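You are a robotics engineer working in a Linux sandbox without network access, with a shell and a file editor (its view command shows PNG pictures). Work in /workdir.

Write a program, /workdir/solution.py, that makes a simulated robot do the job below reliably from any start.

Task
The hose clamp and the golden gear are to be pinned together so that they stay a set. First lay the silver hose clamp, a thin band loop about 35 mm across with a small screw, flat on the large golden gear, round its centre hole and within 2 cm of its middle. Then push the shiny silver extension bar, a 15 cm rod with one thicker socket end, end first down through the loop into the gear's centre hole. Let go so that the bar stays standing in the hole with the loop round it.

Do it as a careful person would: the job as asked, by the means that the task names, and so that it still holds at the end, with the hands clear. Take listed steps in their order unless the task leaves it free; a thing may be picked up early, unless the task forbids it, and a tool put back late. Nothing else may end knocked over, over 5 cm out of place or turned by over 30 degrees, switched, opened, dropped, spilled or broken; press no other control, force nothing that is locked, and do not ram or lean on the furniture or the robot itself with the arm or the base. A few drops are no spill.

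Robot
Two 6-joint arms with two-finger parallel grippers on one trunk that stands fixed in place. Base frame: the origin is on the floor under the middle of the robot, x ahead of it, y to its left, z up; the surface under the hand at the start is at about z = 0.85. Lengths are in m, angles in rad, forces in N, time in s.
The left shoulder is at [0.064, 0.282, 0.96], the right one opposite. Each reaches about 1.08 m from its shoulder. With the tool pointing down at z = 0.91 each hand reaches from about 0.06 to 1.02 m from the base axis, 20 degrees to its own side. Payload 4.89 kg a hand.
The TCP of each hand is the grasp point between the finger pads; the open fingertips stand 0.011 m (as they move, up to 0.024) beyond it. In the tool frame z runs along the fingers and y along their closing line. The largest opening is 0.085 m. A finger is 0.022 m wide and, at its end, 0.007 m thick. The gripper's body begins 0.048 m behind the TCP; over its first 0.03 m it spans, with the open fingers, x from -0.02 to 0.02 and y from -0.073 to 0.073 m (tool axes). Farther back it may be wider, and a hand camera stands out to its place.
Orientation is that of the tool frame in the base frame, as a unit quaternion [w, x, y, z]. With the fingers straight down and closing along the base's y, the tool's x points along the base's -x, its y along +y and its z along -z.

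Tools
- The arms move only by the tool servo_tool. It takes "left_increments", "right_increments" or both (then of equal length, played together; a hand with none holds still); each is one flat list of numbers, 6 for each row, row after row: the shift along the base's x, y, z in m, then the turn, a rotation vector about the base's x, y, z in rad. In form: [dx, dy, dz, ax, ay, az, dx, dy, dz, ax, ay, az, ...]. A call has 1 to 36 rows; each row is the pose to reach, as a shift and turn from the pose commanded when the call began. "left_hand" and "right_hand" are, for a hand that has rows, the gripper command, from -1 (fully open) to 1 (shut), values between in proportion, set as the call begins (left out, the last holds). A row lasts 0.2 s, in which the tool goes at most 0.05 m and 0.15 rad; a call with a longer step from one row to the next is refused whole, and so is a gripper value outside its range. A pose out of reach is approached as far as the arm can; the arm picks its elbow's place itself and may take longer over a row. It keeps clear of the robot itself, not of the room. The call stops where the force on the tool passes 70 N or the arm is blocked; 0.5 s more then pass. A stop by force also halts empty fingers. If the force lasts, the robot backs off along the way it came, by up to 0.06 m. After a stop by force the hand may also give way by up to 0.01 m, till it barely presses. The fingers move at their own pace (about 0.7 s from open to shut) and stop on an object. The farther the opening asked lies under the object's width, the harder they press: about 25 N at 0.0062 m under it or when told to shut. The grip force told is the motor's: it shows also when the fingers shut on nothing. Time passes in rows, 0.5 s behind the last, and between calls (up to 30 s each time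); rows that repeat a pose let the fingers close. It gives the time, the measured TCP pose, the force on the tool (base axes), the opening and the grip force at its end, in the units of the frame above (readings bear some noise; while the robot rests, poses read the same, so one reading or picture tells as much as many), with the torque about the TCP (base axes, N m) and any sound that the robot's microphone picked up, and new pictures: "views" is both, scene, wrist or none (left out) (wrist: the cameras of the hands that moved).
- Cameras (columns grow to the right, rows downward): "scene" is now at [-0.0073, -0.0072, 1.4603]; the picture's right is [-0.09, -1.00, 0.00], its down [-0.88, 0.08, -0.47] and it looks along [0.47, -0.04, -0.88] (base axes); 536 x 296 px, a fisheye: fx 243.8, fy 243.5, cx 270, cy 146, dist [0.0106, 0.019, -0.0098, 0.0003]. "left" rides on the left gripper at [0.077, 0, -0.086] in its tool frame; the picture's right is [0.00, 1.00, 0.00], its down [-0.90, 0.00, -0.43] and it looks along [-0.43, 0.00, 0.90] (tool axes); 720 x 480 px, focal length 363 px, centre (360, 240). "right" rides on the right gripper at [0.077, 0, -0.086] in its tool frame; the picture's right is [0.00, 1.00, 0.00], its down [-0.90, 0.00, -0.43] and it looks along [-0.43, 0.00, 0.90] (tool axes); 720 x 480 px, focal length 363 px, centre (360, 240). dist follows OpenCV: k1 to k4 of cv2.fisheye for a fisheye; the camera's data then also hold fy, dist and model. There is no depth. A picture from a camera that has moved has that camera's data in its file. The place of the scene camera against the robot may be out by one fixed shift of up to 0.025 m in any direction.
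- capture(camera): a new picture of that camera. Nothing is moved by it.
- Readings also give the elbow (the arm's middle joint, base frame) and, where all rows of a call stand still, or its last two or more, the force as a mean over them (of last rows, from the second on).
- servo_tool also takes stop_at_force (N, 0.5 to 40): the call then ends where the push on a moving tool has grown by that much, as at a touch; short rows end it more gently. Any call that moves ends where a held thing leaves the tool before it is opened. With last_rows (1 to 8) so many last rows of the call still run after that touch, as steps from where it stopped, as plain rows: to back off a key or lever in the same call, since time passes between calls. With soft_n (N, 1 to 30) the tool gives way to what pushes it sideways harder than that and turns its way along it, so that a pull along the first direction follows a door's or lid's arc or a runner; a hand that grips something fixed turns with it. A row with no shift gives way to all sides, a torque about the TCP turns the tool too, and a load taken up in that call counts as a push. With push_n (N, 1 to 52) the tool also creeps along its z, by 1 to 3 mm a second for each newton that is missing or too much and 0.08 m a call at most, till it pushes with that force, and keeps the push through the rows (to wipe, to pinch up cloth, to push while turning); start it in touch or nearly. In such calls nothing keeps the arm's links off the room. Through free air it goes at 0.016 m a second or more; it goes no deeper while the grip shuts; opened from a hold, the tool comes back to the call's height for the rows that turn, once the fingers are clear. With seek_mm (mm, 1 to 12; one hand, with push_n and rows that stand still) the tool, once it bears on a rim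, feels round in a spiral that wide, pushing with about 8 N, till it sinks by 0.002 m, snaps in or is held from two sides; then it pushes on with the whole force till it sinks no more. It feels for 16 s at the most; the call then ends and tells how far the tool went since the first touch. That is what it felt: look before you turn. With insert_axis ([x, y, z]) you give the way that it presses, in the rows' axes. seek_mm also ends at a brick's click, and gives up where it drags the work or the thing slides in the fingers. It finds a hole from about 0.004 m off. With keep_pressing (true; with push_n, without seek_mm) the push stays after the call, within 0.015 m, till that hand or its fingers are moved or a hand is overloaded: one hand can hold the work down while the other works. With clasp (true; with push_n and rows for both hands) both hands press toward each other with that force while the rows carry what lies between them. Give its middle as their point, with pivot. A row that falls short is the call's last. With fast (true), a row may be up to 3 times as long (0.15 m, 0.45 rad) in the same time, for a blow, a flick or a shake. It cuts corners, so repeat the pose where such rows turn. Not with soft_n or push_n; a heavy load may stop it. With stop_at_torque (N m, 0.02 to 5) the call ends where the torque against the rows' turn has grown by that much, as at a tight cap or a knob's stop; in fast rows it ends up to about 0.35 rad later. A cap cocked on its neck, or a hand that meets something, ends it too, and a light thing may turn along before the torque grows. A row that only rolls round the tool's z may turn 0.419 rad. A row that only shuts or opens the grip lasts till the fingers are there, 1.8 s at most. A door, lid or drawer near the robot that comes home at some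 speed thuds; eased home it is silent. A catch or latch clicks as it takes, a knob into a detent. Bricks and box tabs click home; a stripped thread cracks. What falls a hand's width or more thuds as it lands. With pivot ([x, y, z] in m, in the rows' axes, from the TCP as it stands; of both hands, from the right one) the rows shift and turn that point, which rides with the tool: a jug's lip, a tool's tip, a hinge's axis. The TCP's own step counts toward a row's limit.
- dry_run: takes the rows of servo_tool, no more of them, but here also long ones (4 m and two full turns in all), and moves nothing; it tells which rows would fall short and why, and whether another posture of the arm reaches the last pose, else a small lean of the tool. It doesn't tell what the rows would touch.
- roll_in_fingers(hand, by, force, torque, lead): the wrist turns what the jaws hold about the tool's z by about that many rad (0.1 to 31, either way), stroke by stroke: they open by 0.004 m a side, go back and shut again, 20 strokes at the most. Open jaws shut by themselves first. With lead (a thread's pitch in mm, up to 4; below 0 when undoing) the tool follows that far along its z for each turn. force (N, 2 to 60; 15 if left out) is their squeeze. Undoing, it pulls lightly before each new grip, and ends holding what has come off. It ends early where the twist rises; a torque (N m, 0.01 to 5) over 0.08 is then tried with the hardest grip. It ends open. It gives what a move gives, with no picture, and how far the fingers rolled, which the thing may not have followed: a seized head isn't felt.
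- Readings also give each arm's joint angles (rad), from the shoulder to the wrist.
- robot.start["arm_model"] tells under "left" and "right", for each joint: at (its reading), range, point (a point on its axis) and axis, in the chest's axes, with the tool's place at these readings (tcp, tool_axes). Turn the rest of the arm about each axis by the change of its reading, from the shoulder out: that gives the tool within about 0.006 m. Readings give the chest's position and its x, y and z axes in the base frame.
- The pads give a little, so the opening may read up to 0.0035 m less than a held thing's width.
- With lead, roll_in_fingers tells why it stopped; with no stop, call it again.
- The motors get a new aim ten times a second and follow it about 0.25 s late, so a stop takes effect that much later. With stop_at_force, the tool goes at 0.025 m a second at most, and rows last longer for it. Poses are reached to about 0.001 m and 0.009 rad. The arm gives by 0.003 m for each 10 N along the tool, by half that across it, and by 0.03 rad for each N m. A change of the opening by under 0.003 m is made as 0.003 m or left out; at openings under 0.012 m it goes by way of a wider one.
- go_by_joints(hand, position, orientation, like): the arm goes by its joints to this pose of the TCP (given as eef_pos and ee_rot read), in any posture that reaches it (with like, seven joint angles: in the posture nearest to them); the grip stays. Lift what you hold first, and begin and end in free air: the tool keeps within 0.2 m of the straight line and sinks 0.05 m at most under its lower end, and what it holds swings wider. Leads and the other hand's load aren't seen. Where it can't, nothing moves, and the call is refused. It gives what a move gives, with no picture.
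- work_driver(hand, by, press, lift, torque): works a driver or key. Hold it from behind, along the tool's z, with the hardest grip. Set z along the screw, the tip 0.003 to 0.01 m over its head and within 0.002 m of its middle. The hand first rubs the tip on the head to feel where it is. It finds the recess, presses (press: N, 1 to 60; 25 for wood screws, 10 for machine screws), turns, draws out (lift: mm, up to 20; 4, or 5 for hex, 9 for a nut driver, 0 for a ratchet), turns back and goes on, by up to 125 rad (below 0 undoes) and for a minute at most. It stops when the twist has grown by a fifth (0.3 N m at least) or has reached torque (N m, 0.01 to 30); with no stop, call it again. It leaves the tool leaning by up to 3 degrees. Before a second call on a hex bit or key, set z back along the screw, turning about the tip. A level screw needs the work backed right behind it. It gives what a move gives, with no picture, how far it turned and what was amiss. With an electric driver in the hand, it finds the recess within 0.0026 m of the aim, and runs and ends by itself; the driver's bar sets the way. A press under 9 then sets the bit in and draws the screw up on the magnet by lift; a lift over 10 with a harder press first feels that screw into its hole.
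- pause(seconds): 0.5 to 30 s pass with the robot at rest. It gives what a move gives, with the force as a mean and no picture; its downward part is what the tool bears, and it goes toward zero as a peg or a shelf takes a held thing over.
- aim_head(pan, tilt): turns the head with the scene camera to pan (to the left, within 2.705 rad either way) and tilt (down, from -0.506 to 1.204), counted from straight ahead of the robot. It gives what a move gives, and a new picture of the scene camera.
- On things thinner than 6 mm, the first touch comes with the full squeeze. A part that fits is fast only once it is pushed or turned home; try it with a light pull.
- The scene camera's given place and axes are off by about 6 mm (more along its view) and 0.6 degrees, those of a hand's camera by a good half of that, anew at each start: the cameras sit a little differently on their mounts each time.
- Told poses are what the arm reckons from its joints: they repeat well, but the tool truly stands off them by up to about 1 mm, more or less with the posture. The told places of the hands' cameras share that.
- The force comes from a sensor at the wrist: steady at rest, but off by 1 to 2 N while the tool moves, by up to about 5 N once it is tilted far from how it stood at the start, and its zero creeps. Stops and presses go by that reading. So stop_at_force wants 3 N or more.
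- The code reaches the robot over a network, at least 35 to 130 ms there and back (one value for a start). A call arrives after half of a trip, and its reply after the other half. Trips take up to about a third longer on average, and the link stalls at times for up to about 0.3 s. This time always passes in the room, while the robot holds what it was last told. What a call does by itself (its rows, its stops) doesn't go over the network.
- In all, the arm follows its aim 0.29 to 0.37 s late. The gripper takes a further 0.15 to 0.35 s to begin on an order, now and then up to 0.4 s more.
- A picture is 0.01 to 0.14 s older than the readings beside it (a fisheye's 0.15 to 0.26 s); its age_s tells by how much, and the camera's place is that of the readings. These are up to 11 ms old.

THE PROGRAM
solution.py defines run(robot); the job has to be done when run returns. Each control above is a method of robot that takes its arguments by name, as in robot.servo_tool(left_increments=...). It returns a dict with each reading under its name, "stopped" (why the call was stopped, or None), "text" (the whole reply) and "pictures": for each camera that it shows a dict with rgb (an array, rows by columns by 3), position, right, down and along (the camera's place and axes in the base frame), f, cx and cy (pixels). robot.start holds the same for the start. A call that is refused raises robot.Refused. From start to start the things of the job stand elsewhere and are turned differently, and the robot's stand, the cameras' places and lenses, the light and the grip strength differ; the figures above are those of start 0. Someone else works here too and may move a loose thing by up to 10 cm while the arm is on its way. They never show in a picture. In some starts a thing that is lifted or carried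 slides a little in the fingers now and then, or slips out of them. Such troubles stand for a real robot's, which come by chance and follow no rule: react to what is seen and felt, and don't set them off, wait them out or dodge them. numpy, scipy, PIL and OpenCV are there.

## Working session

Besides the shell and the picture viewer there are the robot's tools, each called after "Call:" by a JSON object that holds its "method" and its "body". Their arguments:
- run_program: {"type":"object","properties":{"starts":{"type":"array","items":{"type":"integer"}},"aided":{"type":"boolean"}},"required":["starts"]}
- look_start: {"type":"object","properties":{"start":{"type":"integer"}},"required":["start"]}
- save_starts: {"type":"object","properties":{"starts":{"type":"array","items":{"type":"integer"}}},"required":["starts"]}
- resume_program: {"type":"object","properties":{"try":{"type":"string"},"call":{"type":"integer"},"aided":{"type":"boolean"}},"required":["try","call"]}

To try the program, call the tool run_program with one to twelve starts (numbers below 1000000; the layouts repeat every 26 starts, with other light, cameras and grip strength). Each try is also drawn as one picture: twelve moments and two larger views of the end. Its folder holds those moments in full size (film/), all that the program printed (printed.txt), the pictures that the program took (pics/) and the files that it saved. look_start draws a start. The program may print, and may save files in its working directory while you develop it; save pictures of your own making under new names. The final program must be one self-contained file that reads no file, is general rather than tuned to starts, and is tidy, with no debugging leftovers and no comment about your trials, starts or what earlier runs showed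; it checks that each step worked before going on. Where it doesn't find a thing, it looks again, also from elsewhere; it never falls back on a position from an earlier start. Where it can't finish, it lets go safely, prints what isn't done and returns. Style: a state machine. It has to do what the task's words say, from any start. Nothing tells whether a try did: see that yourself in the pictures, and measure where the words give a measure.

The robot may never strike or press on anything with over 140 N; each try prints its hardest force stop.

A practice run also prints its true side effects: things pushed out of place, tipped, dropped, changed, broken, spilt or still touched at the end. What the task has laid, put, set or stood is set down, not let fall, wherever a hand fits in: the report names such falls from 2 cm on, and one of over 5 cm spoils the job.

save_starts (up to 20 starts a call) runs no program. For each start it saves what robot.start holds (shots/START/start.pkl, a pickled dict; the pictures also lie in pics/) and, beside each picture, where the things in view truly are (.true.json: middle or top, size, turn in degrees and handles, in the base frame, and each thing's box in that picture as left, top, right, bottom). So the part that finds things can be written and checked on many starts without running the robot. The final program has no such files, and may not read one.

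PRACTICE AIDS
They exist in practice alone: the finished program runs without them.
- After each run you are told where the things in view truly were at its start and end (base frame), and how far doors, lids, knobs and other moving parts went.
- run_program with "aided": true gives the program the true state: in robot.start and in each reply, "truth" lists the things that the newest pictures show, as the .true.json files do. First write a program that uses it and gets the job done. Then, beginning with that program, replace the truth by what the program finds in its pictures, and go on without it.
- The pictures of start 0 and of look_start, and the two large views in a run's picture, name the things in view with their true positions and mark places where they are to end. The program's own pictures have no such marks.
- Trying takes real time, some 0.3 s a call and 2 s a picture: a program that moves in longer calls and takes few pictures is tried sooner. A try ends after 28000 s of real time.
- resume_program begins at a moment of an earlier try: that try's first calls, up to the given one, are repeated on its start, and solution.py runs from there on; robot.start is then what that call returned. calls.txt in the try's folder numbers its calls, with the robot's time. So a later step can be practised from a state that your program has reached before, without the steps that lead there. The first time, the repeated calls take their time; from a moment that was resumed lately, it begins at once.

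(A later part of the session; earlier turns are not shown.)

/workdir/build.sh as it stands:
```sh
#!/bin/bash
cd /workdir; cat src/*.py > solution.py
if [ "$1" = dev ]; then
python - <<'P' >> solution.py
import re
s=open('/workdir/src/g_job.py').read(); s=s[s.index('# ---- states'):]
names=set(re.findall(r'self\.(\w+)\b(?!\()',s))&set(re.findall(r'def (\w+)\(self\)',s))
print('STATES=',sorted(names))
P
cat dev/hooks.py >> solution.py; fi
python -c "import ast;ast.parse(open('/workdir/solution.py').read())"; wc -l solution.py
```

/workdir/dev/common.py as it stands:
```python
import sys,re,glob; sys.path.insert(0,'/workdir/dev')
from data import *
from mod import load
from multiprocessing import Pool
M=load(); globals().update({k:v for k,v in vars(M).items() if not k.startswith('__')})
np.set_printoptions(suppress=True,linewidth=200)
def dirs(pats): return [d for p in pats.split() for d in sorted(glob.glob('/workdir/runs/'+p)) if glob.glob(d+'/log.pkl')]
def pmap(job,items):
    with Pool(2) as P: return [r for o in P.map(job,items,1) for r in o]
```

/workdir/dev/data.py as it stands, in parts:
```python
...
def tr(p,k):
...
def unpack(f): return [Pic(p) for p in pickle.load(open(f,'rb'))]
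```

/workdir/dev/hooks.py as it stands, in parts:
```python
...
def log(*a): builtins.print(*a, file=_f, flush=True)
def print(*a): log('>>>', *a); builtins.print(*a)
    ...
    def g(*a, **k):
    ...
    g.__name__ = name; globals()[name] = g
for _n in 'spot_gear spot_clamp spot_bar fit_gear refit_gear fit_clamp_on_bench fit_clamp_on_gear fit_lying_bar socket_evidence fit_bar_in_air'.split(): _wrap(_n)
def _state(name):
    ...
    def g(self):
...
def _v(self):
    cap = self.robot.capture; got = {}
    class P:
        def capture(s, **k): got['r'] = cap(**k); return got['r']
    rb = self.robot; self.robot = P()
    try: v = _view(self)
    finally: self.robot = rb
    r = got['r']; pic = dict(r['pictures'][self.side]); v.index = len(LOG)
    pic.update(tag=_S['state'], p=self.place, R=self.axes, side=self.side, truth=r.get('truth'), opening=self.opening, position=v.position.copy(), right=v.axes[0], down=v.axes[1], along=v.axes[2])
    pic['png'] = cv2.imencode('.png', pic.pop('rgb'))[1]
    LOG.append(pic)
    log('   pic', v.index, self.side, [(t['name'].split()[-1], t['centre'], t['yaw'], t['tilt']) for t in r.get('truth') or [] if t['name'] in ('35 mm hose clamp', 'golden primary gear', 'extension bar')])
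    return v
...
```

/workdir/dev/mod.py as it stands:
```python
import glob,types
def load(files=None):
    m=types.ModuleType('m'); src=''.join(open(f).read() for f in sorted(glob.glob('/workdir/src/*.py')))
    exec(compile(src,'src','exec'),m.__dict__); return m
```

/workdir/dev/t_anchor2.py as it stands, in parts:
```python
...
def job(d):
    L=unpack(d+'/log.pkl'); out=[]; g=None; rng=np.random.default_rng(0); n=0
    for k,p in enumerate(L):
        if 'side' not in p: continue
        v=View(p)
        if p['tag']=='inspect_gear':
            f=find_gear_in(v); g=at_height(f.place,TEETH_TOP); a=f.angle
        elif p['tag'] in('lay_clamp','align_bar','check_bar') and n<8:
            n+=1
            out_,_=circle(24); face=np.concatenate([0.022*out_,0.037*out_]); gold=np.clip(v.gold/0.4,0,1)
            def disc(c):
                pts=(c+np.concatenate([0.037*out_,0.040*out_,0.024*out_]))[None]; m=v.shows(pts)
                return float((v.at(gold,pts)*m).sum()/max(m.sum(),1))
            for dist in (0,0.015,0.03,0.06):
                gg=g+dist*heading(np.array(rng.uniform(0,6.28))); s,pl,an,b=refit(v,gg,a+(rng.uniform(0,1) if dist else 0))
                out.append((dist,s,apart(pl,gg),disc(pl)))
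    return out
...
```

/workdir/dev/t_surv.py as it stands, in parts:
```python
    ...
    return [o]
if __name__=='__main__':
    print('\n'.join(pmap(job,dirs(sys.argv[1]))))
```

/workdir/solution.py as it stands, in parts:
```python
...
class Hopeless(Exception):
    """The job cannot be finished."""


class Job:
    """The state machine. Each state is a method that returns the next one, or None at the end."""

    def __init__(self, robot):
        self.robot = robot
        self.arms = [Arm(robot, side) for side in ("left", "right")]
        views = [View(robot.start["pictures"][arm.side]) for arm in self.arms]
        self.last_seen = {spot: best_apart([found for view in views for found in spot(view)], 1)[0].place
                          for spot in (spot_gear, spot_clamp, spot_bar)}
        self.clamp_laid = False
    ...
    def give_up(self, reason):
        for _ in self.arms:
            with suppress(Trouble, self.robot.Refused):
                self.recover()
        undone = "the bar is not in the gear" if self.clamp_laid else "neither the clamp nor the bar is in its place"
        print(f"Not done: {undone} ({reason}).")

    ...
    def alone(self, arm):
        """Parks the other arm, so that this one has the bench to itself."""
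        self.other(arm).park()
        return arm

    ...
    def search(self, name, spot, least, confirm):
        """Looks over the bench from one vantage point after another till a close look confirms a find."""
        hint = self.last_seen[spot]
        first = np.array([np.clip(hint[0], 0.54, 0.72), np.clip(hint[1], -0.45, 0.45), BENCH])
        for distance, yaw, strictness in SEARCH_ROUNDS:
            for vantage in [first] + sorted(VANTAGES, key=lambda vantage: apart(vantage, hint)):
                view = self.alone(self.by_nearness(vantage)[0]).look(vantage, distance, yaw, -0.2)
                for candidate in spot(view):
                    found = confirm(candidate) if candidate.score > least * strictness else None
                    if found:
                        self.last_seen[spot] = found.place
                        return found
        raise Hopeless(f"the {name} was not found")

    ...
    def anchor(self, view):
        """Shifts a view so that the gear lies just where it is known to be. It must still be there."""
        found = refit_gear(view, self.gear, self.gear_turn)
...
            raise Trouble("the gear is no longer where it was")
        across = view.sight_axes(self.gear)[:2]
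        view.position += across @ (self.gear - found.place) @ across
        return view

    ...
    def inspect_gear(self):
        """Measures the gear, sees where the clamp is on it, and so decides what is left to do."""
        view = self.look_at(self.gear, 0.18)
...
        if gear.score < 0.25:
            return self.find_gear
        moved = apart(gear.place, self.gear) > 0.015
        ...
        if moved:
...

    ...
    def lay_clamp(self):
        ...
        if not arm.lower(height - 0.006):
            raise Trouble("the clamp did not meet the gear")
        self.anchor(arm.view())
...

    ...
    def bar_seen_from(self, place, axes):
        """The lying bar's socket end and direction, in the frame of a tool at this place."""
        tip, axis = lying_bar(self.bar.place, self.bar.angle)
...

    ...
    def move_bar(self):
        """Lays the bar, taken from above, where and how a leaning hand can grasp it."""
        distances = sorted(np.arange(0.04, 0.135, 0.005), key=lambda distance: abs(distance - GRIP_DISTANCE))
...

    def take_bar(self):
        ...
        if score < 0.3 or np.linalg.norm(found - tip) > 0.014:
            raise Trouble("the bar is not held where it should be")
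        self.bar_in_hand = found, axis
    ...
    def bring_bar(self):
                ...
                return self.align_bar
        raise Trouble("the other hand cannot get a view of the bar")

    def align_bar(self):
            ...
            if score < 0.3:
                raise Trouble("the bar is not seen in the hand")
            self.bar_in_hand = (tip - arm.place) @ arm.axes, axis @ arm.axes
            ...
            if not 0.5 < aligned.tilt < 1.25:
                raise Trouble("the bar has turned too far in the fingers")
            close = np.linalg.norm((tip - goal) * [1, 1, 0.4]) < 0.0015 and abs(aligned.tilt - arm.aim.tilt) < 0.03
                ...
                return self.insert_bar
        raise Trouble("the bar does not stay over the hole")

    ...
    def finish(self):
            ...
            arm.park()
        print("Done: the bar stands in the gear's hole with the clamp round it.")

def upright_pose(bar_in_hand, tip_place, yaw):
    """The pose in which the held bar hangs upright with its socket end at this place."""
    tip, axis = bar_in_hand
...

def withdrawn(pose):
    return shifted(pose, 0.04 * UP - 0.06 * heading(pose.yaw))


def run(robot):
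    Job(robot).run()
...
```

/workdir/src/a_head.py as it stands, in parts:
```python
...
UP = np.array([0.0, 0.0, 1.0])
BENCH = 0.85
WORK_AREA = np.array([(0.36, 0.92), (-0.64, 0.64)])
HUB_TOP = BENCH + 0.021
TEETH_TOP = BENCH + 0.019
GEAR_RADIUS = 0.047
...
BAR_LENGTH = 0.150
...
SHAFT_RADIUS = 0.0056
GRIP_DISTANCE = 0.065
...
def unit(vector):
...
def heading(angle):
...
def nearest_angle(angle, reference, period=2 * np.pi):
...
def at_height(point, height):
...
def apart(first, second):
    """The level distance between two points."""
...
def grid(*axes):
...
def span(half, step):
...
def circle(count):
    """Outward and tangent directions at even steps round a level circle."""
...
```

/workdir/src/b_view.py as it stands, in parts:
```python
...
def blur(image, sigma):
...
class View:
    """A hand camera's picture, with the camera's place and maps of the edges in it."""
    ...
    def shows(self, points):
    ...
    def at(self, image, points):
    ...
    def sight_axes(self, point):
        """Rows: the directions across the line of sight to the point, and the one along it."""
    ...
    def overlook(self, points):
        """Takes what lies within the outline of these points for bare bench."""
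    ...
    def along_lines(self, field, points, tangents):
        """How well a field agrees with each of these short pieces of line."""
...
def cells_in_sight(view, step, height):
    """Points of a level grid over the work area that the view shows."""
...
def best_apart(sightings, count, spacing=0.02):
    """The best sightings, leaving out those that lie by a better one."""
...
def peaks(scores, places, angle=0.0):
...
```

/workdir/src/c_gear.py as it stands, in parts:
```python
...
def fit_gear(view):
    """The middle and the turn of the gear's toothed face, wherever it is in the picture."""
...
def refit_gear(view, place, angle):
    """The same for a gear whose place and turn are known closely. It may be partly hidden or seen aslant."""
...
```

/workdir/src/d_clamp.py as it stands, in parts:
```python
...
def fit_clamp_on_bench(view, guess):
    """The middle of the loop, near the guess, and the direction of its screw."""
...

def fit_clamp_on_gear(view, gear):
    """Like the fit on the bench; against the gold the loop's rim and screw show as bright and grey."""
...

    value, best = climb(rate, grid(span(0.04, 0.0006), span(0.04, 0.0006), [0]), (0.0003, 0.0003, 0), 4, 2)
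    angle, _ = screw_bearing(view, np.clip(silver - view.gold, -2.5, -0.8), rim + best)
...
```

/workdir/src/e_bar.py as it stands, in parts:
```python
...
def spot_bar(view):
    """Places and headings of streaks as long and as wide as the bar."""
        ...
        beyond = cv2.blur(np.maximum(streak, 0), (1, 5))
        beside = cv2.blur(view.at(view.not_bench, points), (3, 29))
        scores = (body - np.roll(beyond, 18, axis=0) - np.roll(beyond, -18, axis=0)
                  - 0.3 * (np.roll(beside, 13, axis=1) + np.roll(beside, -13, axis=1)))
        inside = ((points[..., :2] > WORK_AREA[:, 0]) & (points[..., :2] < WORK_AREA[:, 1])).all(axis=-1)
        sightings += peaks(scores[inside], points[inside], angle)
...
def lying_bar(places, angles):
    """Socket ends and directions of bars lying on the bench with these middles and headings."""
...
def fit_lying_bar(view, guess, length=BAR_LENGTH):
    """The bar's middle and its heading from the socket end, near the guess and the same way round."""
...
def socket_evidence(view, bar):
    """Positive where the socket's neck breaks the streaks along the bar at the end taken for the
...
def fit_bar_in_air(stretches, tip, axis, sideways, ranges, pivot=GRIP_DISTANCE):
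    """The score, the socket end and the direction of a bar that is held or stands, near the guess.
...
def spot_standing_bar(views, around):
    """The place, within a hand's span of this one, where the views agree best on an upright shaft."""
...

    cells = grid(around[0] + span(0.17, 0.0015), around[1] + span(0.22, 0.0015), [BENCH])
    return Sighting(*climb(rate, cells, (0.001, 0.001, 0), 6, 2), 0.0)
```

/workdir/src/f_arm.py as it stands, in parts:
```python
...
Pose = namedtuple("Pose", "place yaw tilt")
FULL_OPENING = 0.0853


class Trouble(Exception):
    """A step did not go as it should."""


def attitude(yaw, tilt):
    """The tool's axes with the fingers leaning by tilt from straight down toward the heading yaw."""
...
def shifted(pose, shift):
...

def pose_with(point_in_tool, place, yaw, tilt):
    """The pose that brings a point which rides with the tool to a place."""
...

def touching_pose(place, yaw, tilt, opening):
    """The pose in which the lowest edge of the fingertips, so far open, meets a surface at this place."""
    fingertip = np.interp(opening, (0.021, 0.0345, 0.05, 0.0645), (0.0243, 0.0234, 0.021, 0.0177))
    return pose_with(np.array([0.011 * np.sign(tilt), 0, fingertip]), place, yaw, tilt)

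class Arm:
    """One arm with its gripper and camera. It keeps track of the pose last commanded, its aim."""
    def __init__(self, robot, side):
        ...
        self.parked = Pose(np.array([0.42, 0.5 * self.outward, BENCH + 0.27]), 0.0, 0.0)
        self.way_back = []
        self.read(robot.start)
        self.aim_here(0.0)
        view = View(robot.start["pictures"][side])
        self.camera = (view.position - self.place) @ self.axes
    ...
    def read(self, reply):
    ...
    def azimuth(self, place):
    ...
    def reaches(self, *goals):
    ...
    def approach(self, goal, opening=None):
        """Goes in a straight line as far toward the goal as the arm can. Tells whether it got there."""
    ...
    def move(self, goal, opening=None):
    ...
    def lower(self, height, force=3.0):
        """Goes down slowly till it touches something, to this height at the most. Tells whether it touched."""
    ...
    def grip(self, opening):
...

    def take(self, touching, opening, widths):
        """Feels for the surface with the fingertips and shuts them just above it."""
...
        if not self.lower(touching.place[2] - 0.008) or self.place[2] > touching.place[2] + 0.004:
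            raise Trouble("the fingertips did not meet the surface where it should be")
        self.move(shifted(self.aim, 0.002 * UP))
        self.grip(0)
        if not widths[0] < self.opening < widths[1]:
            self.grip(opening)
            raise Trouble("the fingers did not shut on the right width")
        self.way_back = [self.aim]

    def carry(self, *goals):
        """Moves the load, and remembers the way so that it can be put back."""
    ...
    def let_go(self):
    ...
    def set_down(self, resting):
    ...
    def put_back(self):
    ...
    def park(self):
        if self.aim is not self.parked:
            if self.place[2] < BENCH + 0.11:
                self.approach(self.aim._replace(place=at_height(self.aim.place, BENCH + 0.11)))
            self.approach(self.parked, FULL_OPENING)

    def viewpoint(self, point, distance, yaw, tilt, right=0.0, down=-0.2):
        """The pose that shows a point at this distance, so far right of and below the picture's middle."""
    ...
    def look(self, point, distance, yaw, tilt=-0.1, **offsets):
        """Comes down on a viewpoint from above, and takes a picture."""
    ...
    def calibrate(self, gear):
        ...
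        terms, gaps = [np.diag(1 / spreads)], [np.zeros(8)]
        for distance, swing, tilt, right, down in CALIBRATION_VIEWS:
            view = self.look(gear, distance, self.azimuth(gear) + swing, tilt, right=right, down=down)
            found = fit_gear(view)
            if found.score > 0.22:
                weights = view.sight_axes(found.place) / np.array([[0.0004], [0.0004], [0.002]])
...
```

```bash
cd /workdir && cat > src/g_job.py <<'E'


# ---------------------------------------------------------------- the job

BarPlan = namedtuple("BarPlan", "arm touching lifted level upright")
VANTAGES = grid((0.56, 0.72), (0.0, 0.34, -0.34), [BENCH])
SearchRound = namedtuple("SearchRound", "distance yaw strictness")
SEARCH_ROUNDS = (SearchRound(0.34, 0.0, 1.0), SearchRound(0.28, 0.5, 0.6), SearchRound(0.36, -0.5, 0.2))
# Where the free hand may watch the bar from: its tilt, its distance, and its swing away from the holding hand.
WATCH_POSTS = grid((0.9, 0.65, 0.4), (0.25, 0.28), (1.57, 1.8, 1.3, 2.05, 1.1))
CLAMP_OPENING, CLAMP_WIDTHS = 0.052, (0.030, 0.044)
BAR_OPENING, BAR_WIDTHS = 0.033, (0.008, 0.0135)
HOVER_HEIGHT = HUB_TOP + 0.02
MOST_VISITS = 16


class Hopeless(Exception):
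    """The job cannot be finished."""


def upright_pose(bar_in_hand, tip_place, yaw):
    """The pose in which the held bar hangs upright with its socket end at this place."""
    tip, axis = bar_in_hand
    return pose_with(tip, tip_place, yaw, np.arctan2(-axis[0], -axis[2]))


class Job:
    """The state machine. Each state is a method that returns the next one, or None at the end."""

    def __init__(self, robot):
        self.robot = robot
        self.arms = [Arm(robot, side) for side in ("left", "right")]
        views = [View(robot.start["pictures"][arm.side]) for arm in self.arms]
        self.last_seen = {spot: best_apart([found for view in views for found in spot(view)], 1)[0].place
                          for spot in (spot_gear, spot_clamp, spot_bar)}
        self.gear = self.gear_turn = self.clamp = self.bar = None
        self.holder = self.carried = self.plan = self.bar_in_hand = None
        self.clamp_laid = False
        self.visits, self.setbacks = Counter(), Counter()

    def run(self):
        state = self.find_gear
        try:
            while state:
                name = state.__name__
                self.visits[name] += 1
                if self.visits[name] > MOST_VISITS:
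                    raise Hopeless("too many attempts failed")
                try:
                    state = state()
                except (Trouble, self.robot.Refused) as trouble:
                    print(f"{name}: {trouble}")
                    self.setbacks[name] += 1
                    state = self.recover
        except Hopeless as reason:
            self.give_up(reason)

    def give_up(self, reason):
        for _ in self.arms:
            with suppress(Trouble, self.robot.Refused):
                self.recover()
        undone = "the bar is not in the gear" if self.clamp_laid else "neither the clamp nor the bar is in its place"
        print(f"Not done: {undone} ({reason}).")

    # ---- helpers: sharing the bench

    def other(self, arm):
        return next(other for other in self.arms if other is not arm)

    def alone(self, arm):
        """Parks the other arm, so that this one has the bench to itself."""
        self.other(arm).park()
        return arm

    def by_nearness(self, *places):
        return sorted(self.arms, key=lambda arm: max(apart(arm.base, place) for place in places))

    def nearest_arm(self, *places):
        return self.alone(self.by_nearness(*places)[0])

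    def room_for_fingers(self, place, yaw, opening):
        """How far the open fingertips, set down at this place, stay from the gear's rim."""
        offsets = np.abs(heading(yaw + np.array([0, np.pi / 2])) @ (self.gear - place))
        return np.linalg.norm(np.maximum(offsets - (0.013, opening / 2 + 0.012), 0)) - GEAR_RADIUS

    # ---- helpers: looking

    def look_at(self, place, distance, swing=0.0, tilt=-0.1):
        arm = self.nearest_arm(place)
        return arm.look(place, distance, arm.azimuth(place) + swing, tilt)

    def past_gear(self, view):
        """Keeps the gear from counting as clutter beside the thing sought."""
        if self.gear is not None:
            rim = (GEAR_RADIUS + 0.007) * circle(16)[0]
            view.overlook(np.concatenate([at_height(self.gear, height) + rim for height in (BENCH, HUB_TOP)]))
        return view

    def search(self, name, spot, least, confirm):
        """Looks over the bench from one vantage point after another till a close look confirms a find."""
        hint = self.last_seen[spot]
        first = np.array([np.clip(hint[0], 0.54, 0.72), np.clip(hint[1], -0.45, 0.45), BENCH])
        for distance, yaw, strictness in SEARCH_ROUNDS:
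            for vantage in [first] + sorted(VANTAGES, key=lambda vantage: apart(vantage, hint)):
                view = self.past_gear(self.nearest_arm(vantage).look(vantage, distance, yaw, -0.2))
                for candidate in spot(view):
                    found = confirm(candidate) if candidate.score > least * strictness else None
                    if found:
                        self.last_seen[spot] = found.place
                        return found
        raise Hopeless(f"the {name} was not found")

    def free_spot(self, arm):
        """A place on bare bench near the gear that this arm and the one nearest the gear both reach."""
        arms = (arm, self.by_nearness(self.gear)[0])
        vantage = np.array([0.62, (self.gear[1] + arm.base[1]) / 4, BENCH])
        view = self.alone(arm).look(vantage, 0.36, 0.0, -0.2)
        patch = np.concatenate([radius * circle(48)[0] for radius in np.linspace(0.01, 0.09, 9)])

        def cost(spot):
            points = (spot + patch)[None]
            taken = np.mean(np.where(view.shows(points), view.at(view.not_bench, points), 1) > 0.6)
            stretch = sum(max(apart(spot, each.base) - 0.72, 0) for each in arms)
            return taken + stretch + 0.3 * apart(spot, self.gear)

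        return min((spot for spot in cells_in_sight(view, 0.02, BENCH) if apart(spot, self.gear) > 0.15), key=cost)

    def anchor(self, view):
        """Shifts a view so that the gear lies just where it is known to be. It must still be there."""
        found = refit_gear(view, self.gear, self.gear_turn)
        if found.score < 0.135 or apart(found.place, self.gear) > 0.008:
            raise Trouble("the gear is not seen where it was")
        across = view.sight_axes(self.gear)[:2]
        view.position += across @ (self.gear - found.place) @ across
        return view

    def verify_pinned(self, views):
        views = [self.anchor(view) for view in views]
        score, _, _ = fit_bar_in_air([(view, 0.035, BAR_LENGTH) for view in views], at_height(self.gear, BENCH), UP,
                                     heading(np.pi / 2), (0.001, 0.001, 0, 0.15, 0.15), pivot=0)
        if score < 0.22:
            raise Trouble("the bar is not seen standing in the gear")
        if max(fit_clamp_on_gear(view, self.gear, 0.009).score for view in views) < 0.4:
            raise Trouble("the clamp is not seen round the bar")

    # ---- helpers: the bar's geometry

    def on_bar(self, distance):
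        """The place on the bench under the lying bar, so far from its socket end."""
        return at_height(self.bar.place, BENCH) + (distance - BAR_LENGTH / 2) * heading(self.bar.angle)

    def rests_on_gear(self, bar):
        points = bar.place + span(BAR_LENGTH / 2, 0.005)[:, None] * heading(bar.angle)
        return min(apart(point, self.gear) for point in points) < GEAR_RADIUS + 0.002

    def bar_seen_from(self, place, axes):
        """The lying bar's socket end and direction, in the frame of a tool at this place."""
        tip, axis = lying_bar(self.bar.place, self.bar.angle)
        return (tip - place) @ axes * [1, 0, 1], unit(axis @ axes * [1, 0, 1])

    def search_bar(self):
        def confirm(candidate):
            arm = self.nearest_arm(candidate.place)
            across = nearest_angle(candidate.angle + np.pi / 2, arm.azimuth(candidate.place), np.pi)
            view = self.past_gear(arm.look(candidate.place, 0.2, across))
            if self.rests_on_gear(candidate):
                candidate = spot_bar(view)[0]
                if self.rests_on_gear(candidate):
                    return candidate if candidate.score > 0.15 else None
            both_ways = [fit_lying_bar(view, candidate._replace(angle=candidate.angle + flip)) for flip in (0, np.pi)]
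            found = max(both_ways, key=lambda bar: socket_evidence(view, bar))
            return found if found.score > 0.3 and socket_evidence(view, found) > 0.8 else None

        return self.search("bar", spot_bar, 0.2, confirm)

    def plan_bar(self):
        """A grasp with the hand leaning toward the bar's thin end, from which the arm can carry the bar
        low to a place beside the gear, turn it upright there, and stand it in the hole."""
        place = self.on_bar(GRIP_DISTANCE)
        if self.rests_on_gear(self.bar) or self.room_for_fingers(place, self.bar.angle, BAR_OPENING) < 0.012:
            return None
        between_arms = np.mean([arm.azimuth(self.gear) for arm in self.arms])
        near_side = np.copysign(0.13, place[1] - self.gear[1])
        for arm, tilt in itertools.product(self.by_nearness(place), (-0.61, -0.5)):
            mid_wrist = arm.azimuth(place) + 0.24 * arm.outward
            wanted = nearest_angle(self.bar.angle, mid_wrist)
            yaw = np.clip(wanted, mid_wrist - WRIST_ROLL, mid_wrist + WRIST_ROLL)
            touching = touching_pose(place, yaw, tilt, BAR_OPENING)
            lifted = shifted(touching, 0.045 * UP)
            pick = (shifted(touching, 0.07 * UP), touching, lifted)
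            if abs(yaw - wanted) > 0.14 or not self.alone(arm).reaches(*pick):
                continue
            held = self.bar_seen_from(touching.place, attitude(yaw, tilt))
            for swing, side in itertools.product((0.8, 1.05, 0.55, 1.3), (near_side, -near_side)):
                facing = between_arms - swing * arm.outward
                beside = np.array([np.clip(self.gear[0], 0.58, 0.66), self.gear[1] + side, HOVER_HEIGHT])
                upright, inside = (upright_pose(held, tip, facing) for tip in (beside, at_height(self.gear, BENCH)))
                level = Pose(at_height(upright.place, lifted.place[2]), facing, tilt)
                if arm.reaches(*pick, level, upright, shifted(inside, 0.05 * UP), inside, withdrawn(inside)):
                    return BarPlan(arm, touching, lifted, level, upright)
        return None

    # ---- states: getting back on track

    def recover(self):
        for arm in sorted(self.arms, key=lambda arm: bool(arm.way_back)):
            if arm.way_back:
                arm.put_back()
            arm.park()
        if self.carried:
            self.last_seen[self.carried] = self.holder.parted_at.place
        if self.carried is spot_bar:
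            return self.survey
        return self.find_gear if self.gear is None else self.inspect_gear

    def survey(self):
        """Sees what became of the bar once it left the hand: it may stand, or lie across the gear."""
        if self.holder.parted_at.tilt > 0.3:
            around = at_height(self.last_seen[spot_bar], TEETH_TOP)
            views = [self.look_at(around, 0.34, swing, 0.5) for swing in (-0.7, 0.7)]
            with suppress(Trouble):
                self.verify_pinned(views)
                return self.finish
            self.bar = spot_standing_bar(views, around)
            if self.bar.score > 0.2:
                return self.catch_bar
        self.bar = self.search_bar()
        return self.move_bar if self.rests_on_gear(self.bar) else self.inspect_gear

    def catch_bar(self):
        """Takes the standing bar from the side, just as it was held before."""
        arm, plan = self.alone(self.plan.arm), self.plan
        on_gear = 0.008 < apart(self.bar.place, self.gear) < GEAR_RADIUS
        foot = at_height(self.bar.place, HUB_TOP if on_gear else BENCH)
        grasping = upright_pose(self.bar_in_hand, foot, plan.upright.yaw)
        for pose in (shifted(withdrawn(grasping), 0.1 * UP), withdrawn(grasping), grasping):
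            arm.move(pose, CLAMP_OPENING)
        arm.shut(BAR_WIDTHS)
        arm.way_back = [plan.touching, plan.lifted, plan.level, plan.upright]
        arm.carry(upright_pose(self.bar_in_hand, at_height(foot, HOVER_HEIGHT), plan.upright.yaw))
        return self.bring_bar

    def move_bar(self):
        """Lays the bar, taken from above, where and how a leaning hand can grasp it."""
        distances = sorted(np.arange(0.04, 0.135, 0.005), key=lambda distance: abs(distance - GRIP_DISTANCE))
        place = max(map(self.on_bar, distances),
                    key=lambda place: min(self.room_for_fingers(place, self.bar.angle, BAR_OPENING), 0.008))
        arm = self.by_nearness(place)[0]
        goal = self.free_spot(arm)
        yaw = nearest_angle(self.bar.angle, arm.azimuth(place), np.pi)
        touching = touching_pose(place, yaw, 0.0, BAR_OPENING)
        arm.approach(shifted(touching, 0.08 * UP), BAR_OPENING)
        arm.take(touching, BAR_OPENING, BAR_WIDTHS, clearance=0.04)
        self.holder, self.carried = arm, spot_bar
        middle_in_hand = (at_height(self.bar.place, BENCH) - arm.aim.place) @ arm.aim_axes
        resting = pose_with(middle_in_hand, goal, nearest_angle(np.pi / 2, arm.azimuth(goal), np.pi), 0.0)
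        arm.carry(shifted(arm.aim, 0.05 * UP), shifted(resting, 0.05 * UP))
        arm.set_down(resting)
        return self.recover

    # ---- states: the gear

    def find_gear(self):
        def confirm(candidate):
            found = fit_gear(self.look_at(candidate.place, 0.2))
            return found if found.score > 0.25 else None

        self.gear = at_height(self.search("gear", spot_gear, 0.4, confirm).place, TEETH_TOP)
        return self.inspect_gear

    def calibrate(self):
        for arm in self.by_nearness(self.gear):
            if arm.camera_error is None:
                self.alone(arm).calibrate(self.gear)
        return self.inspect_gear

    def inspect_gear(self):
        """Measures the gear, sees where the clamp is on it, and so decides what is left to do."""
        self.carried = None
        view = self.look_at(self.gear, 0.18)
        gear = fit_gear(view)
        if gear.score < 0.25:
            return self.find_gear
        moved = apart(gear.place, self.gear) > 0.015
        self.gear = self.last_seen[spot_gear] = at_height(gear.place, TEETH_TOP)
        self.gear_turn = gear.angle
        if any(arm.camera_error is None for arm in self.arms):
            return self.calibrate
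        if moved:
            return self.inspect_gear
        self.clamp = fit_clamp_on_gear(self.anchor(view), self.gear)
        on_gear = self.clamp.score > 0.5
        self.clamp_laid = on_gear and apart(self.clamp.place, self.gear) < 0.003
        if self.clamp_laid:
            return self.find_bar
        return self.take_clamp if on_gear else self.find_clamp

    # ---- states: the clamp

    def find_clamp(self):
        def confirm(candidate):
            if apart(candidate.place, self.gear) < GEAR_RADIUS:
                return None
            found = fit_clamp_on_bench(self.look_at(candidate.place, 0.18), candidate.place)
            return found if found.score > 0.35 else None

        self.clamp = self.search("clamp", spot_clamp, 0.11, confirm)
        return self.take_clamp

    def clamp_poses(self, arm, goal):
        """Where the fingertips touch on either side of the band, and the poses that carry it low to the goal."""
        place = self.clamp.place
        angle = max(self.clamp.angle + np.array(sorted(span(1.5, 0.25), key=abs)),
                    key=lambda angle: place[2] > BENCH or min(self.room_for_fingers(place, angle, CLAMP_OPENING), 0.003))
        yaw = nearest_angle(angle, arm.azimuth(place), np.pi)
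        way = [Pose(at_height(stop, HUB_TOP + 0.036), yaw, 0.0) for stop in (place, goal)]
        return touching_pose(place, yaw, 0.0, CLAMP_OPENING), way

    def take_clamp(self):
        """Carries the clamp over the hole or, where no arm reaches both, to a place on the way."""
        goal = at_height(self.gear, HUB_TOP)
        arm = self.nearest_arm(self.clamp.place, goal)
        if not arm.reaches(*self.clamp_poses(arm, goal)[1]):
            arm = self.by_nearness(self.clamp.place)[0]
            goal = self.free_spot(arm)
        touching, _ = self.clamp_poses(arm, goal)
        arm.approach(shifted(touching, 0.09 * UP), CLAMP_OPENING)
        arm.move(shifted(touching, 0.05 * UP))
        if self.clamp.place[2] == BENCH:
            found = fit_clamp_on_bench(arm.view(), self.clamp.place)
        else:
            found = fit_clamp_on_gear(arm.view(), self.gear)
        if found.score < 0.3 or apart(found.place, self.clamp.place) > 0.006:
            raise Trouble("the clamp is not seen where it was")
        self.clamp = self.clamp._replace(place=found.place)
        touching, way = self.clamp_poses(arm, goal)
        arm.take(touching, CLAMP_OPENING, CLAMP_WIDTHS)
        self.holder, self.carried = arm, spot_clamp
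        resting = shifted(arm.aim, goal - self.clamp.place)
        arm.carry(*way)
        if goal[2] == HUB_TOP:
            return self.lay_clamp
        arm.set_down(resting)
        return self.recover

    def lay_clamp(self):
        arm = self.holder
        if not arm.lower(HUB_TOP + fingertip(arm.opening) - 0.007):
            raise Trouble("the clamp did not meet the gear")
        self.anchor(arm.view())
        arm.let_go()
        arm.move(withdrawn(arm.aim))
        return self.inspect_gear

    # ---- states: the bar

    def find_bar(self):
        self.bar = self.search_bar()
        self.plan = self.plan_bar()
        return self.take_bar if self.plan else self.move_bar

    def take_bar(self):
        arm, touching = self.alone(self.plan.arm), self.plan.touching
        arm.move(shifted(touching, 0.07 * UP), BAR_OPENING)
        found = fit_lying_bar(arm.view(), self.bar, 0.1)
        if found.score < 0.3 or apart(found.place, self.bar.place) > 0.008:
            raise Trouble("the bar is not seen where it was")
        arm.take(touching, BAR_OPENING, BAR_WIDTHS)
        self.holder, self.carried = arm, spot_bar
        tip, axis = self.bar_seen_from(arm.place, arm.axes)
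        arm.carry(self.plan.lifted)
        score, found, _ = fit_bar_in_air([(arm.view(), 0, 0.04)], arm.place + arm.axes @ tip, arm.axes @ axis,
                                         arm.axes[:, 1], (0, 0.002, 0.04, 0, 0))
        found = (found - arm.place) @ arm.axes
        if score < 0.15 or np.linalg.norm(found - tip) > 0.014:
            raise Trouble("the bar is not held where it should be")
        self.bar_in_hand = found, axis
        return self.turn_bar

    def turn_bar(self):
        self.holder.carry(self.plan.level, self.plan.upright)
        return self.bring_bar

    def bring_bar(self):
        """Holds the upright bar over the gear, and brings the other hand's camera to the side."""
        arm, watcher, facing = self.holder, self.other(self.holder), self.plan.upright.yaw
        arm.carry(upright_pose(self.bar_in_hand, at_height(self.gear, HOVER_HEIGHT + 0.006), facing))
        for tilt, distance, swing in np.roll(WATCH_POSTS, -self.setbacks["align_bar"], axis=0):
            pose = watcher.viewpoint(self.gear, distance, facing + swing * arm.outward, tilt, down=-0.3)
            if watcher.reaches(shifted(pose, 0.06 * UP), pose):
                watcher.move(shifted(pose, 0.06 * UP))
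                watcher.move(pose)
                return self.align_bar
        raise Trouble("the other hand cannot get a view of the bar")

    def align_bar(self):
        """Brings the socket over the hole, measuring both in the same pictures. After two misses
        it tries a little to one side after another."""
        arm, misses = self.holder, self.setbacks["hole"]
        goal = at_height(self.gear, HOVER_HEIGHT) + (0.0016 if misses > 1 else 0) * heading(2.4 * misses)
        for _ in range(5):
            front, side = self.anchor(arm.view()), self.anchor(self.other(arm).view())
            clamp = fit_clamp_on_gear(side, self.gear)
            if clamp.score < 0.4 or apart(clamp.place, self.gear) > 0.006:
                raise Trouble("the clamp is not seen round the hole")
            tip, axis = self.bar_in_hand
            score, tip, axis = fit_bar_in_air([(front, 0, 0.04), (side, 0, 0.04), (side, 0.09, BAR_LENGTH)],
                                              arm.place + arm.axes @ tip, arm.axes @ axis, arm.axes[:, 1],
                                              (0.007, 0.002, 0.016, 0.21, 0.005))
            if score < 0.25:
                raise Trouble("the bar is not seen in the hand")
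            self.bar_in_hand = (tip - arm.place) @ arm.axes, axis @ arm.axes
            aligned = upright_pose(self.bar_in_hand, goal, self.plan.upright.yaw)
            if not 0.5 < aligned.tilt < 1.25:
                raise Trouble("the bar has turned too far in the fingers")
            close = np.linalg.norm((tip - goal) * [1, 1, 0.4]) < 0.0015 and abs(aligned.tilt - arm.aim.tilt) < 0.03
            arm.move(aligned)
            if close:
                return self.insert_bar
        raise Trouble("the bar does not stay over the hole")

    def insert_bar(self):
        """Pushes the bar down gently. It is in when it stops at the depth of the hole's bottom."""
        arm, above = self.holder, self.holder.aim
        bottom = above.place[2] - (HOVER_HEIGHT - BENCH)
        if not arm.lower(bottom - 0.01, force=5.0) or arm.place[2] > bottom + 0.008:
            self.setbacks["hole"] += 1
            arm.move(shifted(above, 0.004 * UP))
            return self.align_bar
        self.anchor(self.other(arm).view())
        arm.let_go()
        arm.move(withdrawn(arm.aim))
        return self.check_bar

    def check_bar(self):
        self.verify_pinned([arm.view() for arm in self.arms])
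        return self.finish

    def finish(self):
        for arm in self.arms:
            arm.park()
        print("Done: the bar stands in the gear's hole with the clamp round it.")


def run(robot):
    Job(robot).run()
E
python - <<'E'
def sub(f,a,b):
    s=open(f).read(); assert s.count(a)==1,(f,a,s.count(a)); open(f,'w').write(s.replace(a,b))
f='src/f_arm.py'
sub(f,'''FULL_OPENING = 0.0853
''','''FULL_OPENING = 0.0853
WRIST_ROLL = 2.92
# Distance, swing round the gear, tilt, and how far right of and below the picture's middle the gear shows.
CALIBRATION_VIEWS = ((0.20, 0.0, -0.1, 0.0, -0.2), (0.15, 1.3, -0.1, 0.0, -0.1), (0.26, 0.3, 0.1, 0.45, -0.3),
                     (0.16, -1.3, 0.0, -0.3, -0.25), (0.20, 0.0, 0.5, 0.0, -0.05))
''')
s=open(f).read(); s=s[:s.rindex('\n\n\nCALIBRATION_VIEWS')]+'\n'; open(f,'w').write(s)
sub(f,'''def pose_with(''','''def withdrawn(pose):
    return shifted(pose, -0.07 * attitude(pose.yaw, pose.tilt)[:, 2])


def pose_with(''')
sub(f,'''def touching_pose(place''','''def fingertip(opening):
    """How far the fingertips stand beyond the grasp point."""
    return np.interp(opening, (0.021, 0.0345, 0.05, 0.0645), (0.0243, 0.0234, 0.021, 0.0177))


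def touching_pose(place''')
sub(f,'''    fingertip = np.interp(opening, (0.021, 0.0345, 0.05, 0.0645), (0.0243, 0.0234, 0.021, 0.0177))
    return pose_with(np.array([0.011 * np.sign(tilt), 0, fingertip]), place, yaw, tilt)''','''    return pose_with(np.array([0.011 * np.sign(tilt), 0, fingertip(opening)]), place, yaw, tilt)''')
sub(f,'''        self.way_back = []
        self.read(robot.start)''','''        self.way_back, self.parted_at = [], None
        self.read(robot.start)''')
sub(f,'''            self.way_back = []
            raise Trouble("the load''','''            self.way_back, self.parted_at = [], self.aim
            raise Trouble("the load''')
sub(f,'''    def take(self, touching, opening, widths):
        """Feels for the surface with the fingertips and shuts them just above it."""
        self.move(shifted(touching, 0.022 * UP), opening)''','''    def shut(self, widths):
        opening = self.opening
        self.grip(0)
        if not widths[0] < self.opening < widths[1]:
            self.grip(opening)
            raise Trouble("the fingers did not shut on the right width")

    def take(self, touching, opening, widths, clearance=0.022):
        """Feels for the surface with the fingertips and shuts them just above it."""
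        self.move(shifted(touching, clearance * UP), opening)''')
sub(f,'''        self.move(shifted(self.aim, 0.002 * UP))
        self.grip(0)
        if not widths[0] < self.opening < widths[1]:
            self.grip(opening)
            raise Trouble("the fingers did not shut on the right width")
''','''        self.move(shifted(self.aim, max(fingertip(np.mean(widths)) - fingertip(opening), 0.002) * UP))
        self.shut(widths)
''')
sub(f,'''        self.way_back = []
        self.grip(min''','''        self.way_back, self.parted_at = [], self.aim
        self.grip(min''')
sub(f,'''            if self.place[2] < BENCH + 0.11:
                self.approach(self.aim._replace(place=at_height(self.aim.place, BENCH + 0.11)))
''','''            if self.place[2] < BENCH + 0.1 or self.aim.tilt > 0.3:
                self.approach(withdrawn(self.aim))
''')
f='src/d_clamp.py'
sub(f,'def fit_clamp_on_gear(view, gear):','def fit_clamp_on_gear(view, gear, reach=0.04):')
sub(f,'grid(span(0.04, 0.0006), span(0.04, 0.0006), [0])','grid(span(reach, 0.0006), span(reach, 0.0006), [0])')
f='src/e_bar.py'
sub(f,'span(0.17, 0.0015), around[1] + span(0.22, 0.0015)','span(0.1, 0.001), around[1] + span(0.1, 0.001)')
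E
cat dev/t_bar2.py | head -50
```

```text
import sys,time,json; sys.path.insert(0,'/workdir/dev')
from data import *; import mod; m=mod.load()
for n,L in runs().items():
    s=n[4:].ljust(8)
    for p in L:
        if p['tag'] in('bar',) or (p['tag']=='survey' and p['side']=='right'):
            v=m.View(p); t=tr(p,'B'); a=np.radians(t['yaw']); s+=f" | {p['tag']}"
            ln={'prebar':0.1,'bar0':0.04}.get(p['tag'],0.15)
            for k in(0,1):
                if k and ln<0.15: continue
                f=m.fit_lying_bar(v,m.Sighting(0,np.array(t['centre']),a+k*np.pi),ln)
                e=(f.place-t['centre'])*1000
                s+=f" {f.score:.2f}"+(f"{m.socket_evidence(v,f).round(1)}" if ln>0.1 else '')
                if k==0: s+=f" e={e@m.heading(a):.1f},{e@m.heading(a+np.pi/2):.1f},{np.degrees(f.angle-a):.1f}"
    print(s)
```

```bash
cd /workdir && cat > dev/t_spot2.py <<'E'
from common import *
def spot(view):
    cells = cells_in_sight(view, 0.02, BENCH + SHAFT_RADIUS)
    middle = (cells.min(axis=0) + cells.max(axis=0)) / 2
    half = np.linalg.norm(cells - middle, axis=1).max()
    along, across = span(half, 0.005), span(half, 0.0015)
    S=[[],[],[],[]]
    for angle in np.arange(60) * np.pi / 60:
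        points = middle + along[:, None, None] * heading(angle) + across[:, None] * heading(angle + np.pi / 2)
        lines = cv2.blur(view.along_lines(view.soft_edges, points, heading(angle)), (3, 3))
        streak = np.minimum(np.roll(lines, 4, axis=1), np.roll(lines, -4, axis=1))
        thirds = cv2.blur(streak, (1, 9))
        body = np.minimum.reduce([np.roll(thirds, shift, axis=0) for shift in (-10, 0, 10)]) + cv2.blur(streak, (1, 29))
        beyond = cv2.blur(np.maximum(streak, 0), (1, 5))
        base=body - np.roll(beyond, 18, axis=0) - np.roll(beyond, -18, axis=0)
        nb=view.at(view.not_bench, points)
        two=lambda b:(np.roll(b, 13, axis=1) + np.roll(b, -13, axis=1))
        b0=two(cv2.blur(nb,(3,29))); h=two(cv2.blur(nb,(3,15))); b1=np.minimum(np.roll(h,7,axis=0),np.roll(h,-7,axis=0))
        d=two(cv2.blur(view.at(view.detail,points),(3,29)))
        inside = ((points[..., :2] > WORK_AREA[:, 0]) & (points[..., :2] < WORK_AREA[:, 1])).all(axis=-1)
        for s,pen in zip(S,(0.3*b0,0.3*b1,0.1*b0+0.2*b1,0.15*d+0.15*b1)):
            s += peaks((base-pen)[inside], points[inside], angle)
    return [best_apart(s, 4, 0.04) for s in S]
def job(d):
    A=unpack(d+'/log.pkl'); out=[]; n=0
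    for k,p in enumerate(A):
        if p.get('tag') not in('survey','find_bar') or p['position'][2]<1.13 or p['along'][2]>-0.9 : continue
        n+=1
        if n>3 and p['tag']!='survey': continue
        v=View(p); t=tr(p,'B'); g=tr(p,'G'); c=np.array(t['centre']) if t else np.zeros(3)
        if g: v.overlook(np.concatenate([at_height(g['centre'],h)+0.054*circle(16)[0] for h in (BENCH,HUB_TOP)]))
        vis=t and 0.84<c[2]<0.89 and v.shows(c)
        r=[[max([s.score for s in S if apart(s.place,c)<0.025]+[-1]) if vis else np.nan, max([s.score for s in S if apart(s.place,c)>0.09]+[-1])] for S in spot(v)]
        out.append((d[-11:],k,np.array(r)))
    return out
if __name__=='__main__':
    R=pmap(job,dirs(sys.argv[1])); print(len(R))
    for d,k,r in R:
        if r[0,0]<0.3 or r[:,1].max()>0.2: print(d,k,r.round(2).tolist())
    print(np.percentile(np.array([r[2] for r in R])[:,:,1],[50,90,100],axis=0).round(2))
E
cd dev; time python t_spot2.py '011* 012*'
```

```text
67
/012_start2 34 [[0.1, 0.05], [0.35, 0.11], [0.26, 0.05], [0.31, 0.08]]
012_start22 25 [[0.26, 0.04], [0.29, 0.06], [0.28, 0.04], [0.28, 0.03]]
012_start22 29 [[0.28, 0.04], [0.31, 0.05], [0.3, 0.04], [0.3, 0.02]]
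/012_start3 23 [[0.36, 0.15], [0.38, 0.16], [0.37, 0.15], [0.37, 0.21]]
/012_start3 40 [[nan, 0.22], [nan, 0.23], [nan, 0.22], [nan, 0.28]]
[[0.05 0.06 0.05 0.03]
 [0.08 0.12 0.08 0.09]
 [0.22 0.23 0.22 0.28]]
real	0m58.225s
user	1m50.962s
sys	0m3.323s
```

```bash
cd /workdir && python - <<'E'
def sub(f,a,b):
    s=open(f).read(); assert s.count(a)==1,(f,a,s.count(a)); open(f,'w').write(s.replace(a,b))
sub('src/e_bar.py','''        beside = cv2.blur(view.at(view.not_bench, points), (3, 29))
        scores = (body - np.roll(beyond, 18, axis=0) - np.roll(beyond, -18, axis=0)
                  - 0.3 * (np.roll(beside, 13, axis=1) + np.roll(beside, -13, axis=1)))
''','''        clutter = cv2.blur(view.at(view.not_bench, points), (3, 15))
        beside = np.roll(clutter, 13, axis=1) + np.roll(clutter, -13, axis=1)
        scores = (body - np.roll(beyond, 18, axis=0) - np.roll(beyond, -18, axis=0)
                  - 0.3 * np.minimum(np.roll(beside, 7, axis=0), np.roll(beside, -7, axis=0)))
''')
import json,glob
G={}
for s in range(26):
    for f in glob.glob(f'shots/{s}/pics/*.true.json')+glob.glob(f'shots/{s}/*.true.json'):
        d=json.load(open(f)); d=d if isinstance(d,list) else d.get('things',d)
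        for t in d:
            if t['name']=='golden primary gear': G[s]=t['centre'][:2]
print(G)
open('dev/layouts.py','w').write('LAYOUTS='+repr(G)+'\n')
E
sed -i 's/socket_evidence fit_bar_in_air/socket_evidence fit_bar_in_air spot_standing_bar/' dev/hooks.py
cat > dev/scen.py <<'E'


# ======== practice only: stage a mishap once, then let the program recover
_done = set(); _SC = {}
def once(k):
    if _SC.get('name') == k and k not in _done: _done.add(k); log('STAGE', _SC); return True
_init = Job.__init__
def init(self, robot):
    g = next(t['centre'] for t in robot.start['truth'] if t['name'] == 'golden primary gear')
    n = min(LAYOUTS, key=lambda k: np.hypot(LAYOUTS[k][0] - g[0], LAYOUTS[k][1] - g[1]))
    _SC.update(SCEN.get(n, {})); _init(self, robot)
Job.__init__ = init
def lay_at(self, middle, yaw, drop=0.0):
    arm = self.holder; tip, axis = self.bar_in_hand
    p = pose_with(tip + 0.075 * axis, middle, yaw, self.plan.level.tilt)
    p = p._replace(place=at_height(p.place, self.plan.touching.place[2] + 0.002))
    arm.carry(shifted(p, 0.05 * UP)); arm.move(shifted(p, 0.04 * UP)); arm.lower(p.place[2] - 0.004); arm.let_go()
    raise Trouble('staged')
_turn = Job.turn_bar
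def turn_bar(self):
    f = self.plan.level.yaw
    if once('prop'):
        y = f + _SC['yaw']; lay_at(self, self.gear + _SC['along'] * heading(y) + _SC['side'] * heading(y + np.pi / 2), y)
    if once('place'):
        lay_at(self, np.array([_SC['x'], _SC['y'], 0.]), _SC['yaw'])
    return _turn(self)
Job.turn_bar = turn_bar
_bring = Job.bring_bar
def bring_bar(self):
    arm = self.holder
    if once('stand'):
        arm.lower(arm.place[2] - 0.05); arm.let_go(); raise Trouble('staged')
    if once('hole'):
        arm.carry(upright_pose(self.bar_in_hand, at_height(self.gear, HOVER_HEIGHT), self.plan.upright.yaw)); arm.let_go(); raise Trouble('staged')
    if once('gear_bar'): self.gear = self.gear + [0.03, 0.04, 0]
    return _bring(self)
Job.bring_bar = bring_bar
_ins = Job.insert_bar
def insert_bar(self):
    if _SC.get('name') == 'bias': self.holder.move(shifted(self.holder.aim, np.array(_SC['by'])))
    return _ins(self)
Job.insert_bar = insert_bar
_lay = Job.lay_clamp
def lay_clamp(self):
    arm = self.holder
    if once('clamp'):
        arm.carry(shifted(arm.aim, _SC['by'] * heading(arm.aim.yaw + _SC['dir']))); arm.lower(0.866); arm.let_go(); raise Trouble('staged')
    if once('gear_clamp'):
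        self.gear = self.gear + [0.04, 0.06, 0]; arm.carry(shifted(arm.aim, np.array([0.04, 0.06, 0])))
    return _lay(self)
Job.lay_clamp = lay_clamp
_re2 = Arm.reaches
def re2(self, *g):
    return False if once('handover') else _re2(self, *g)
Arm.reaches = re2
E
cat > mk_scen.sh <<'E'
#!/bin/bash
cd /workdir; ./build.sh dev; cat dev/layouts.py dev/scen_table.py dev/scen.py >> solution.py
E
chmod +x mk_scen.sh
cat > dev/scen_table.py <<'E'
SCEN = {0: dict(name='prop', yaw=0.5, along=0.06, side=0.0), 4: dict(name='prop', yaw=0.7, along=-0.055, side=0.02),
        10: dict(name='prop', yaw=0.8, along=0.0, side=0.0), 15: dict(name='prop', yaw=0.8, along=0.0, side=-0.064),
        11: dict(name='stand'), 14: dict(name='hole'), 19: dict(name='gear_bar'), 23: dict(name='bias', by=[0.003, 0.001, 0]),
        18: dict(name='clamp', by=0.068, dir=0.0), 7: dict(name='clamp', by=0.02, dir=1.0), 25: dict(name='handover'),
        5: dict(name='place', x=0.80, y=-0.22, yaw=1.57)}
E
./mk_scen.sh
```

```text
{0: [0.545, 0.067], 1: [0.614, -0.081], 2: [0.645, 0.19], 3: [0.607, -0.15], 4: [0.603, 0.064], 5: [0.546, 0.066], 6: [0.52, 0.153], 7: [0.677, -0.033], 8: [0.598, -0.103], 9: [0.633, -0.174], 10: [0.593, -0.023], 11: [0.583, 0.192], 12: [0.711, -0.008], 13: [0.505, -0.135], 14: [0.595, -0.1], 15: [0.644, -0.01], 16: [0.682, -0.137], 17: [0.698, 0.018], 18: [0.684, 0.096], 19: [0.494, 0.179], 20: [0.624, -0.048], 21: [0.609, -0.274], 22: [0.56, 0.054], 23: [0.545, 0.106], 24: [0.534, 0.006], 25: [0.651, -0.235]}
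1229 solution.py
```

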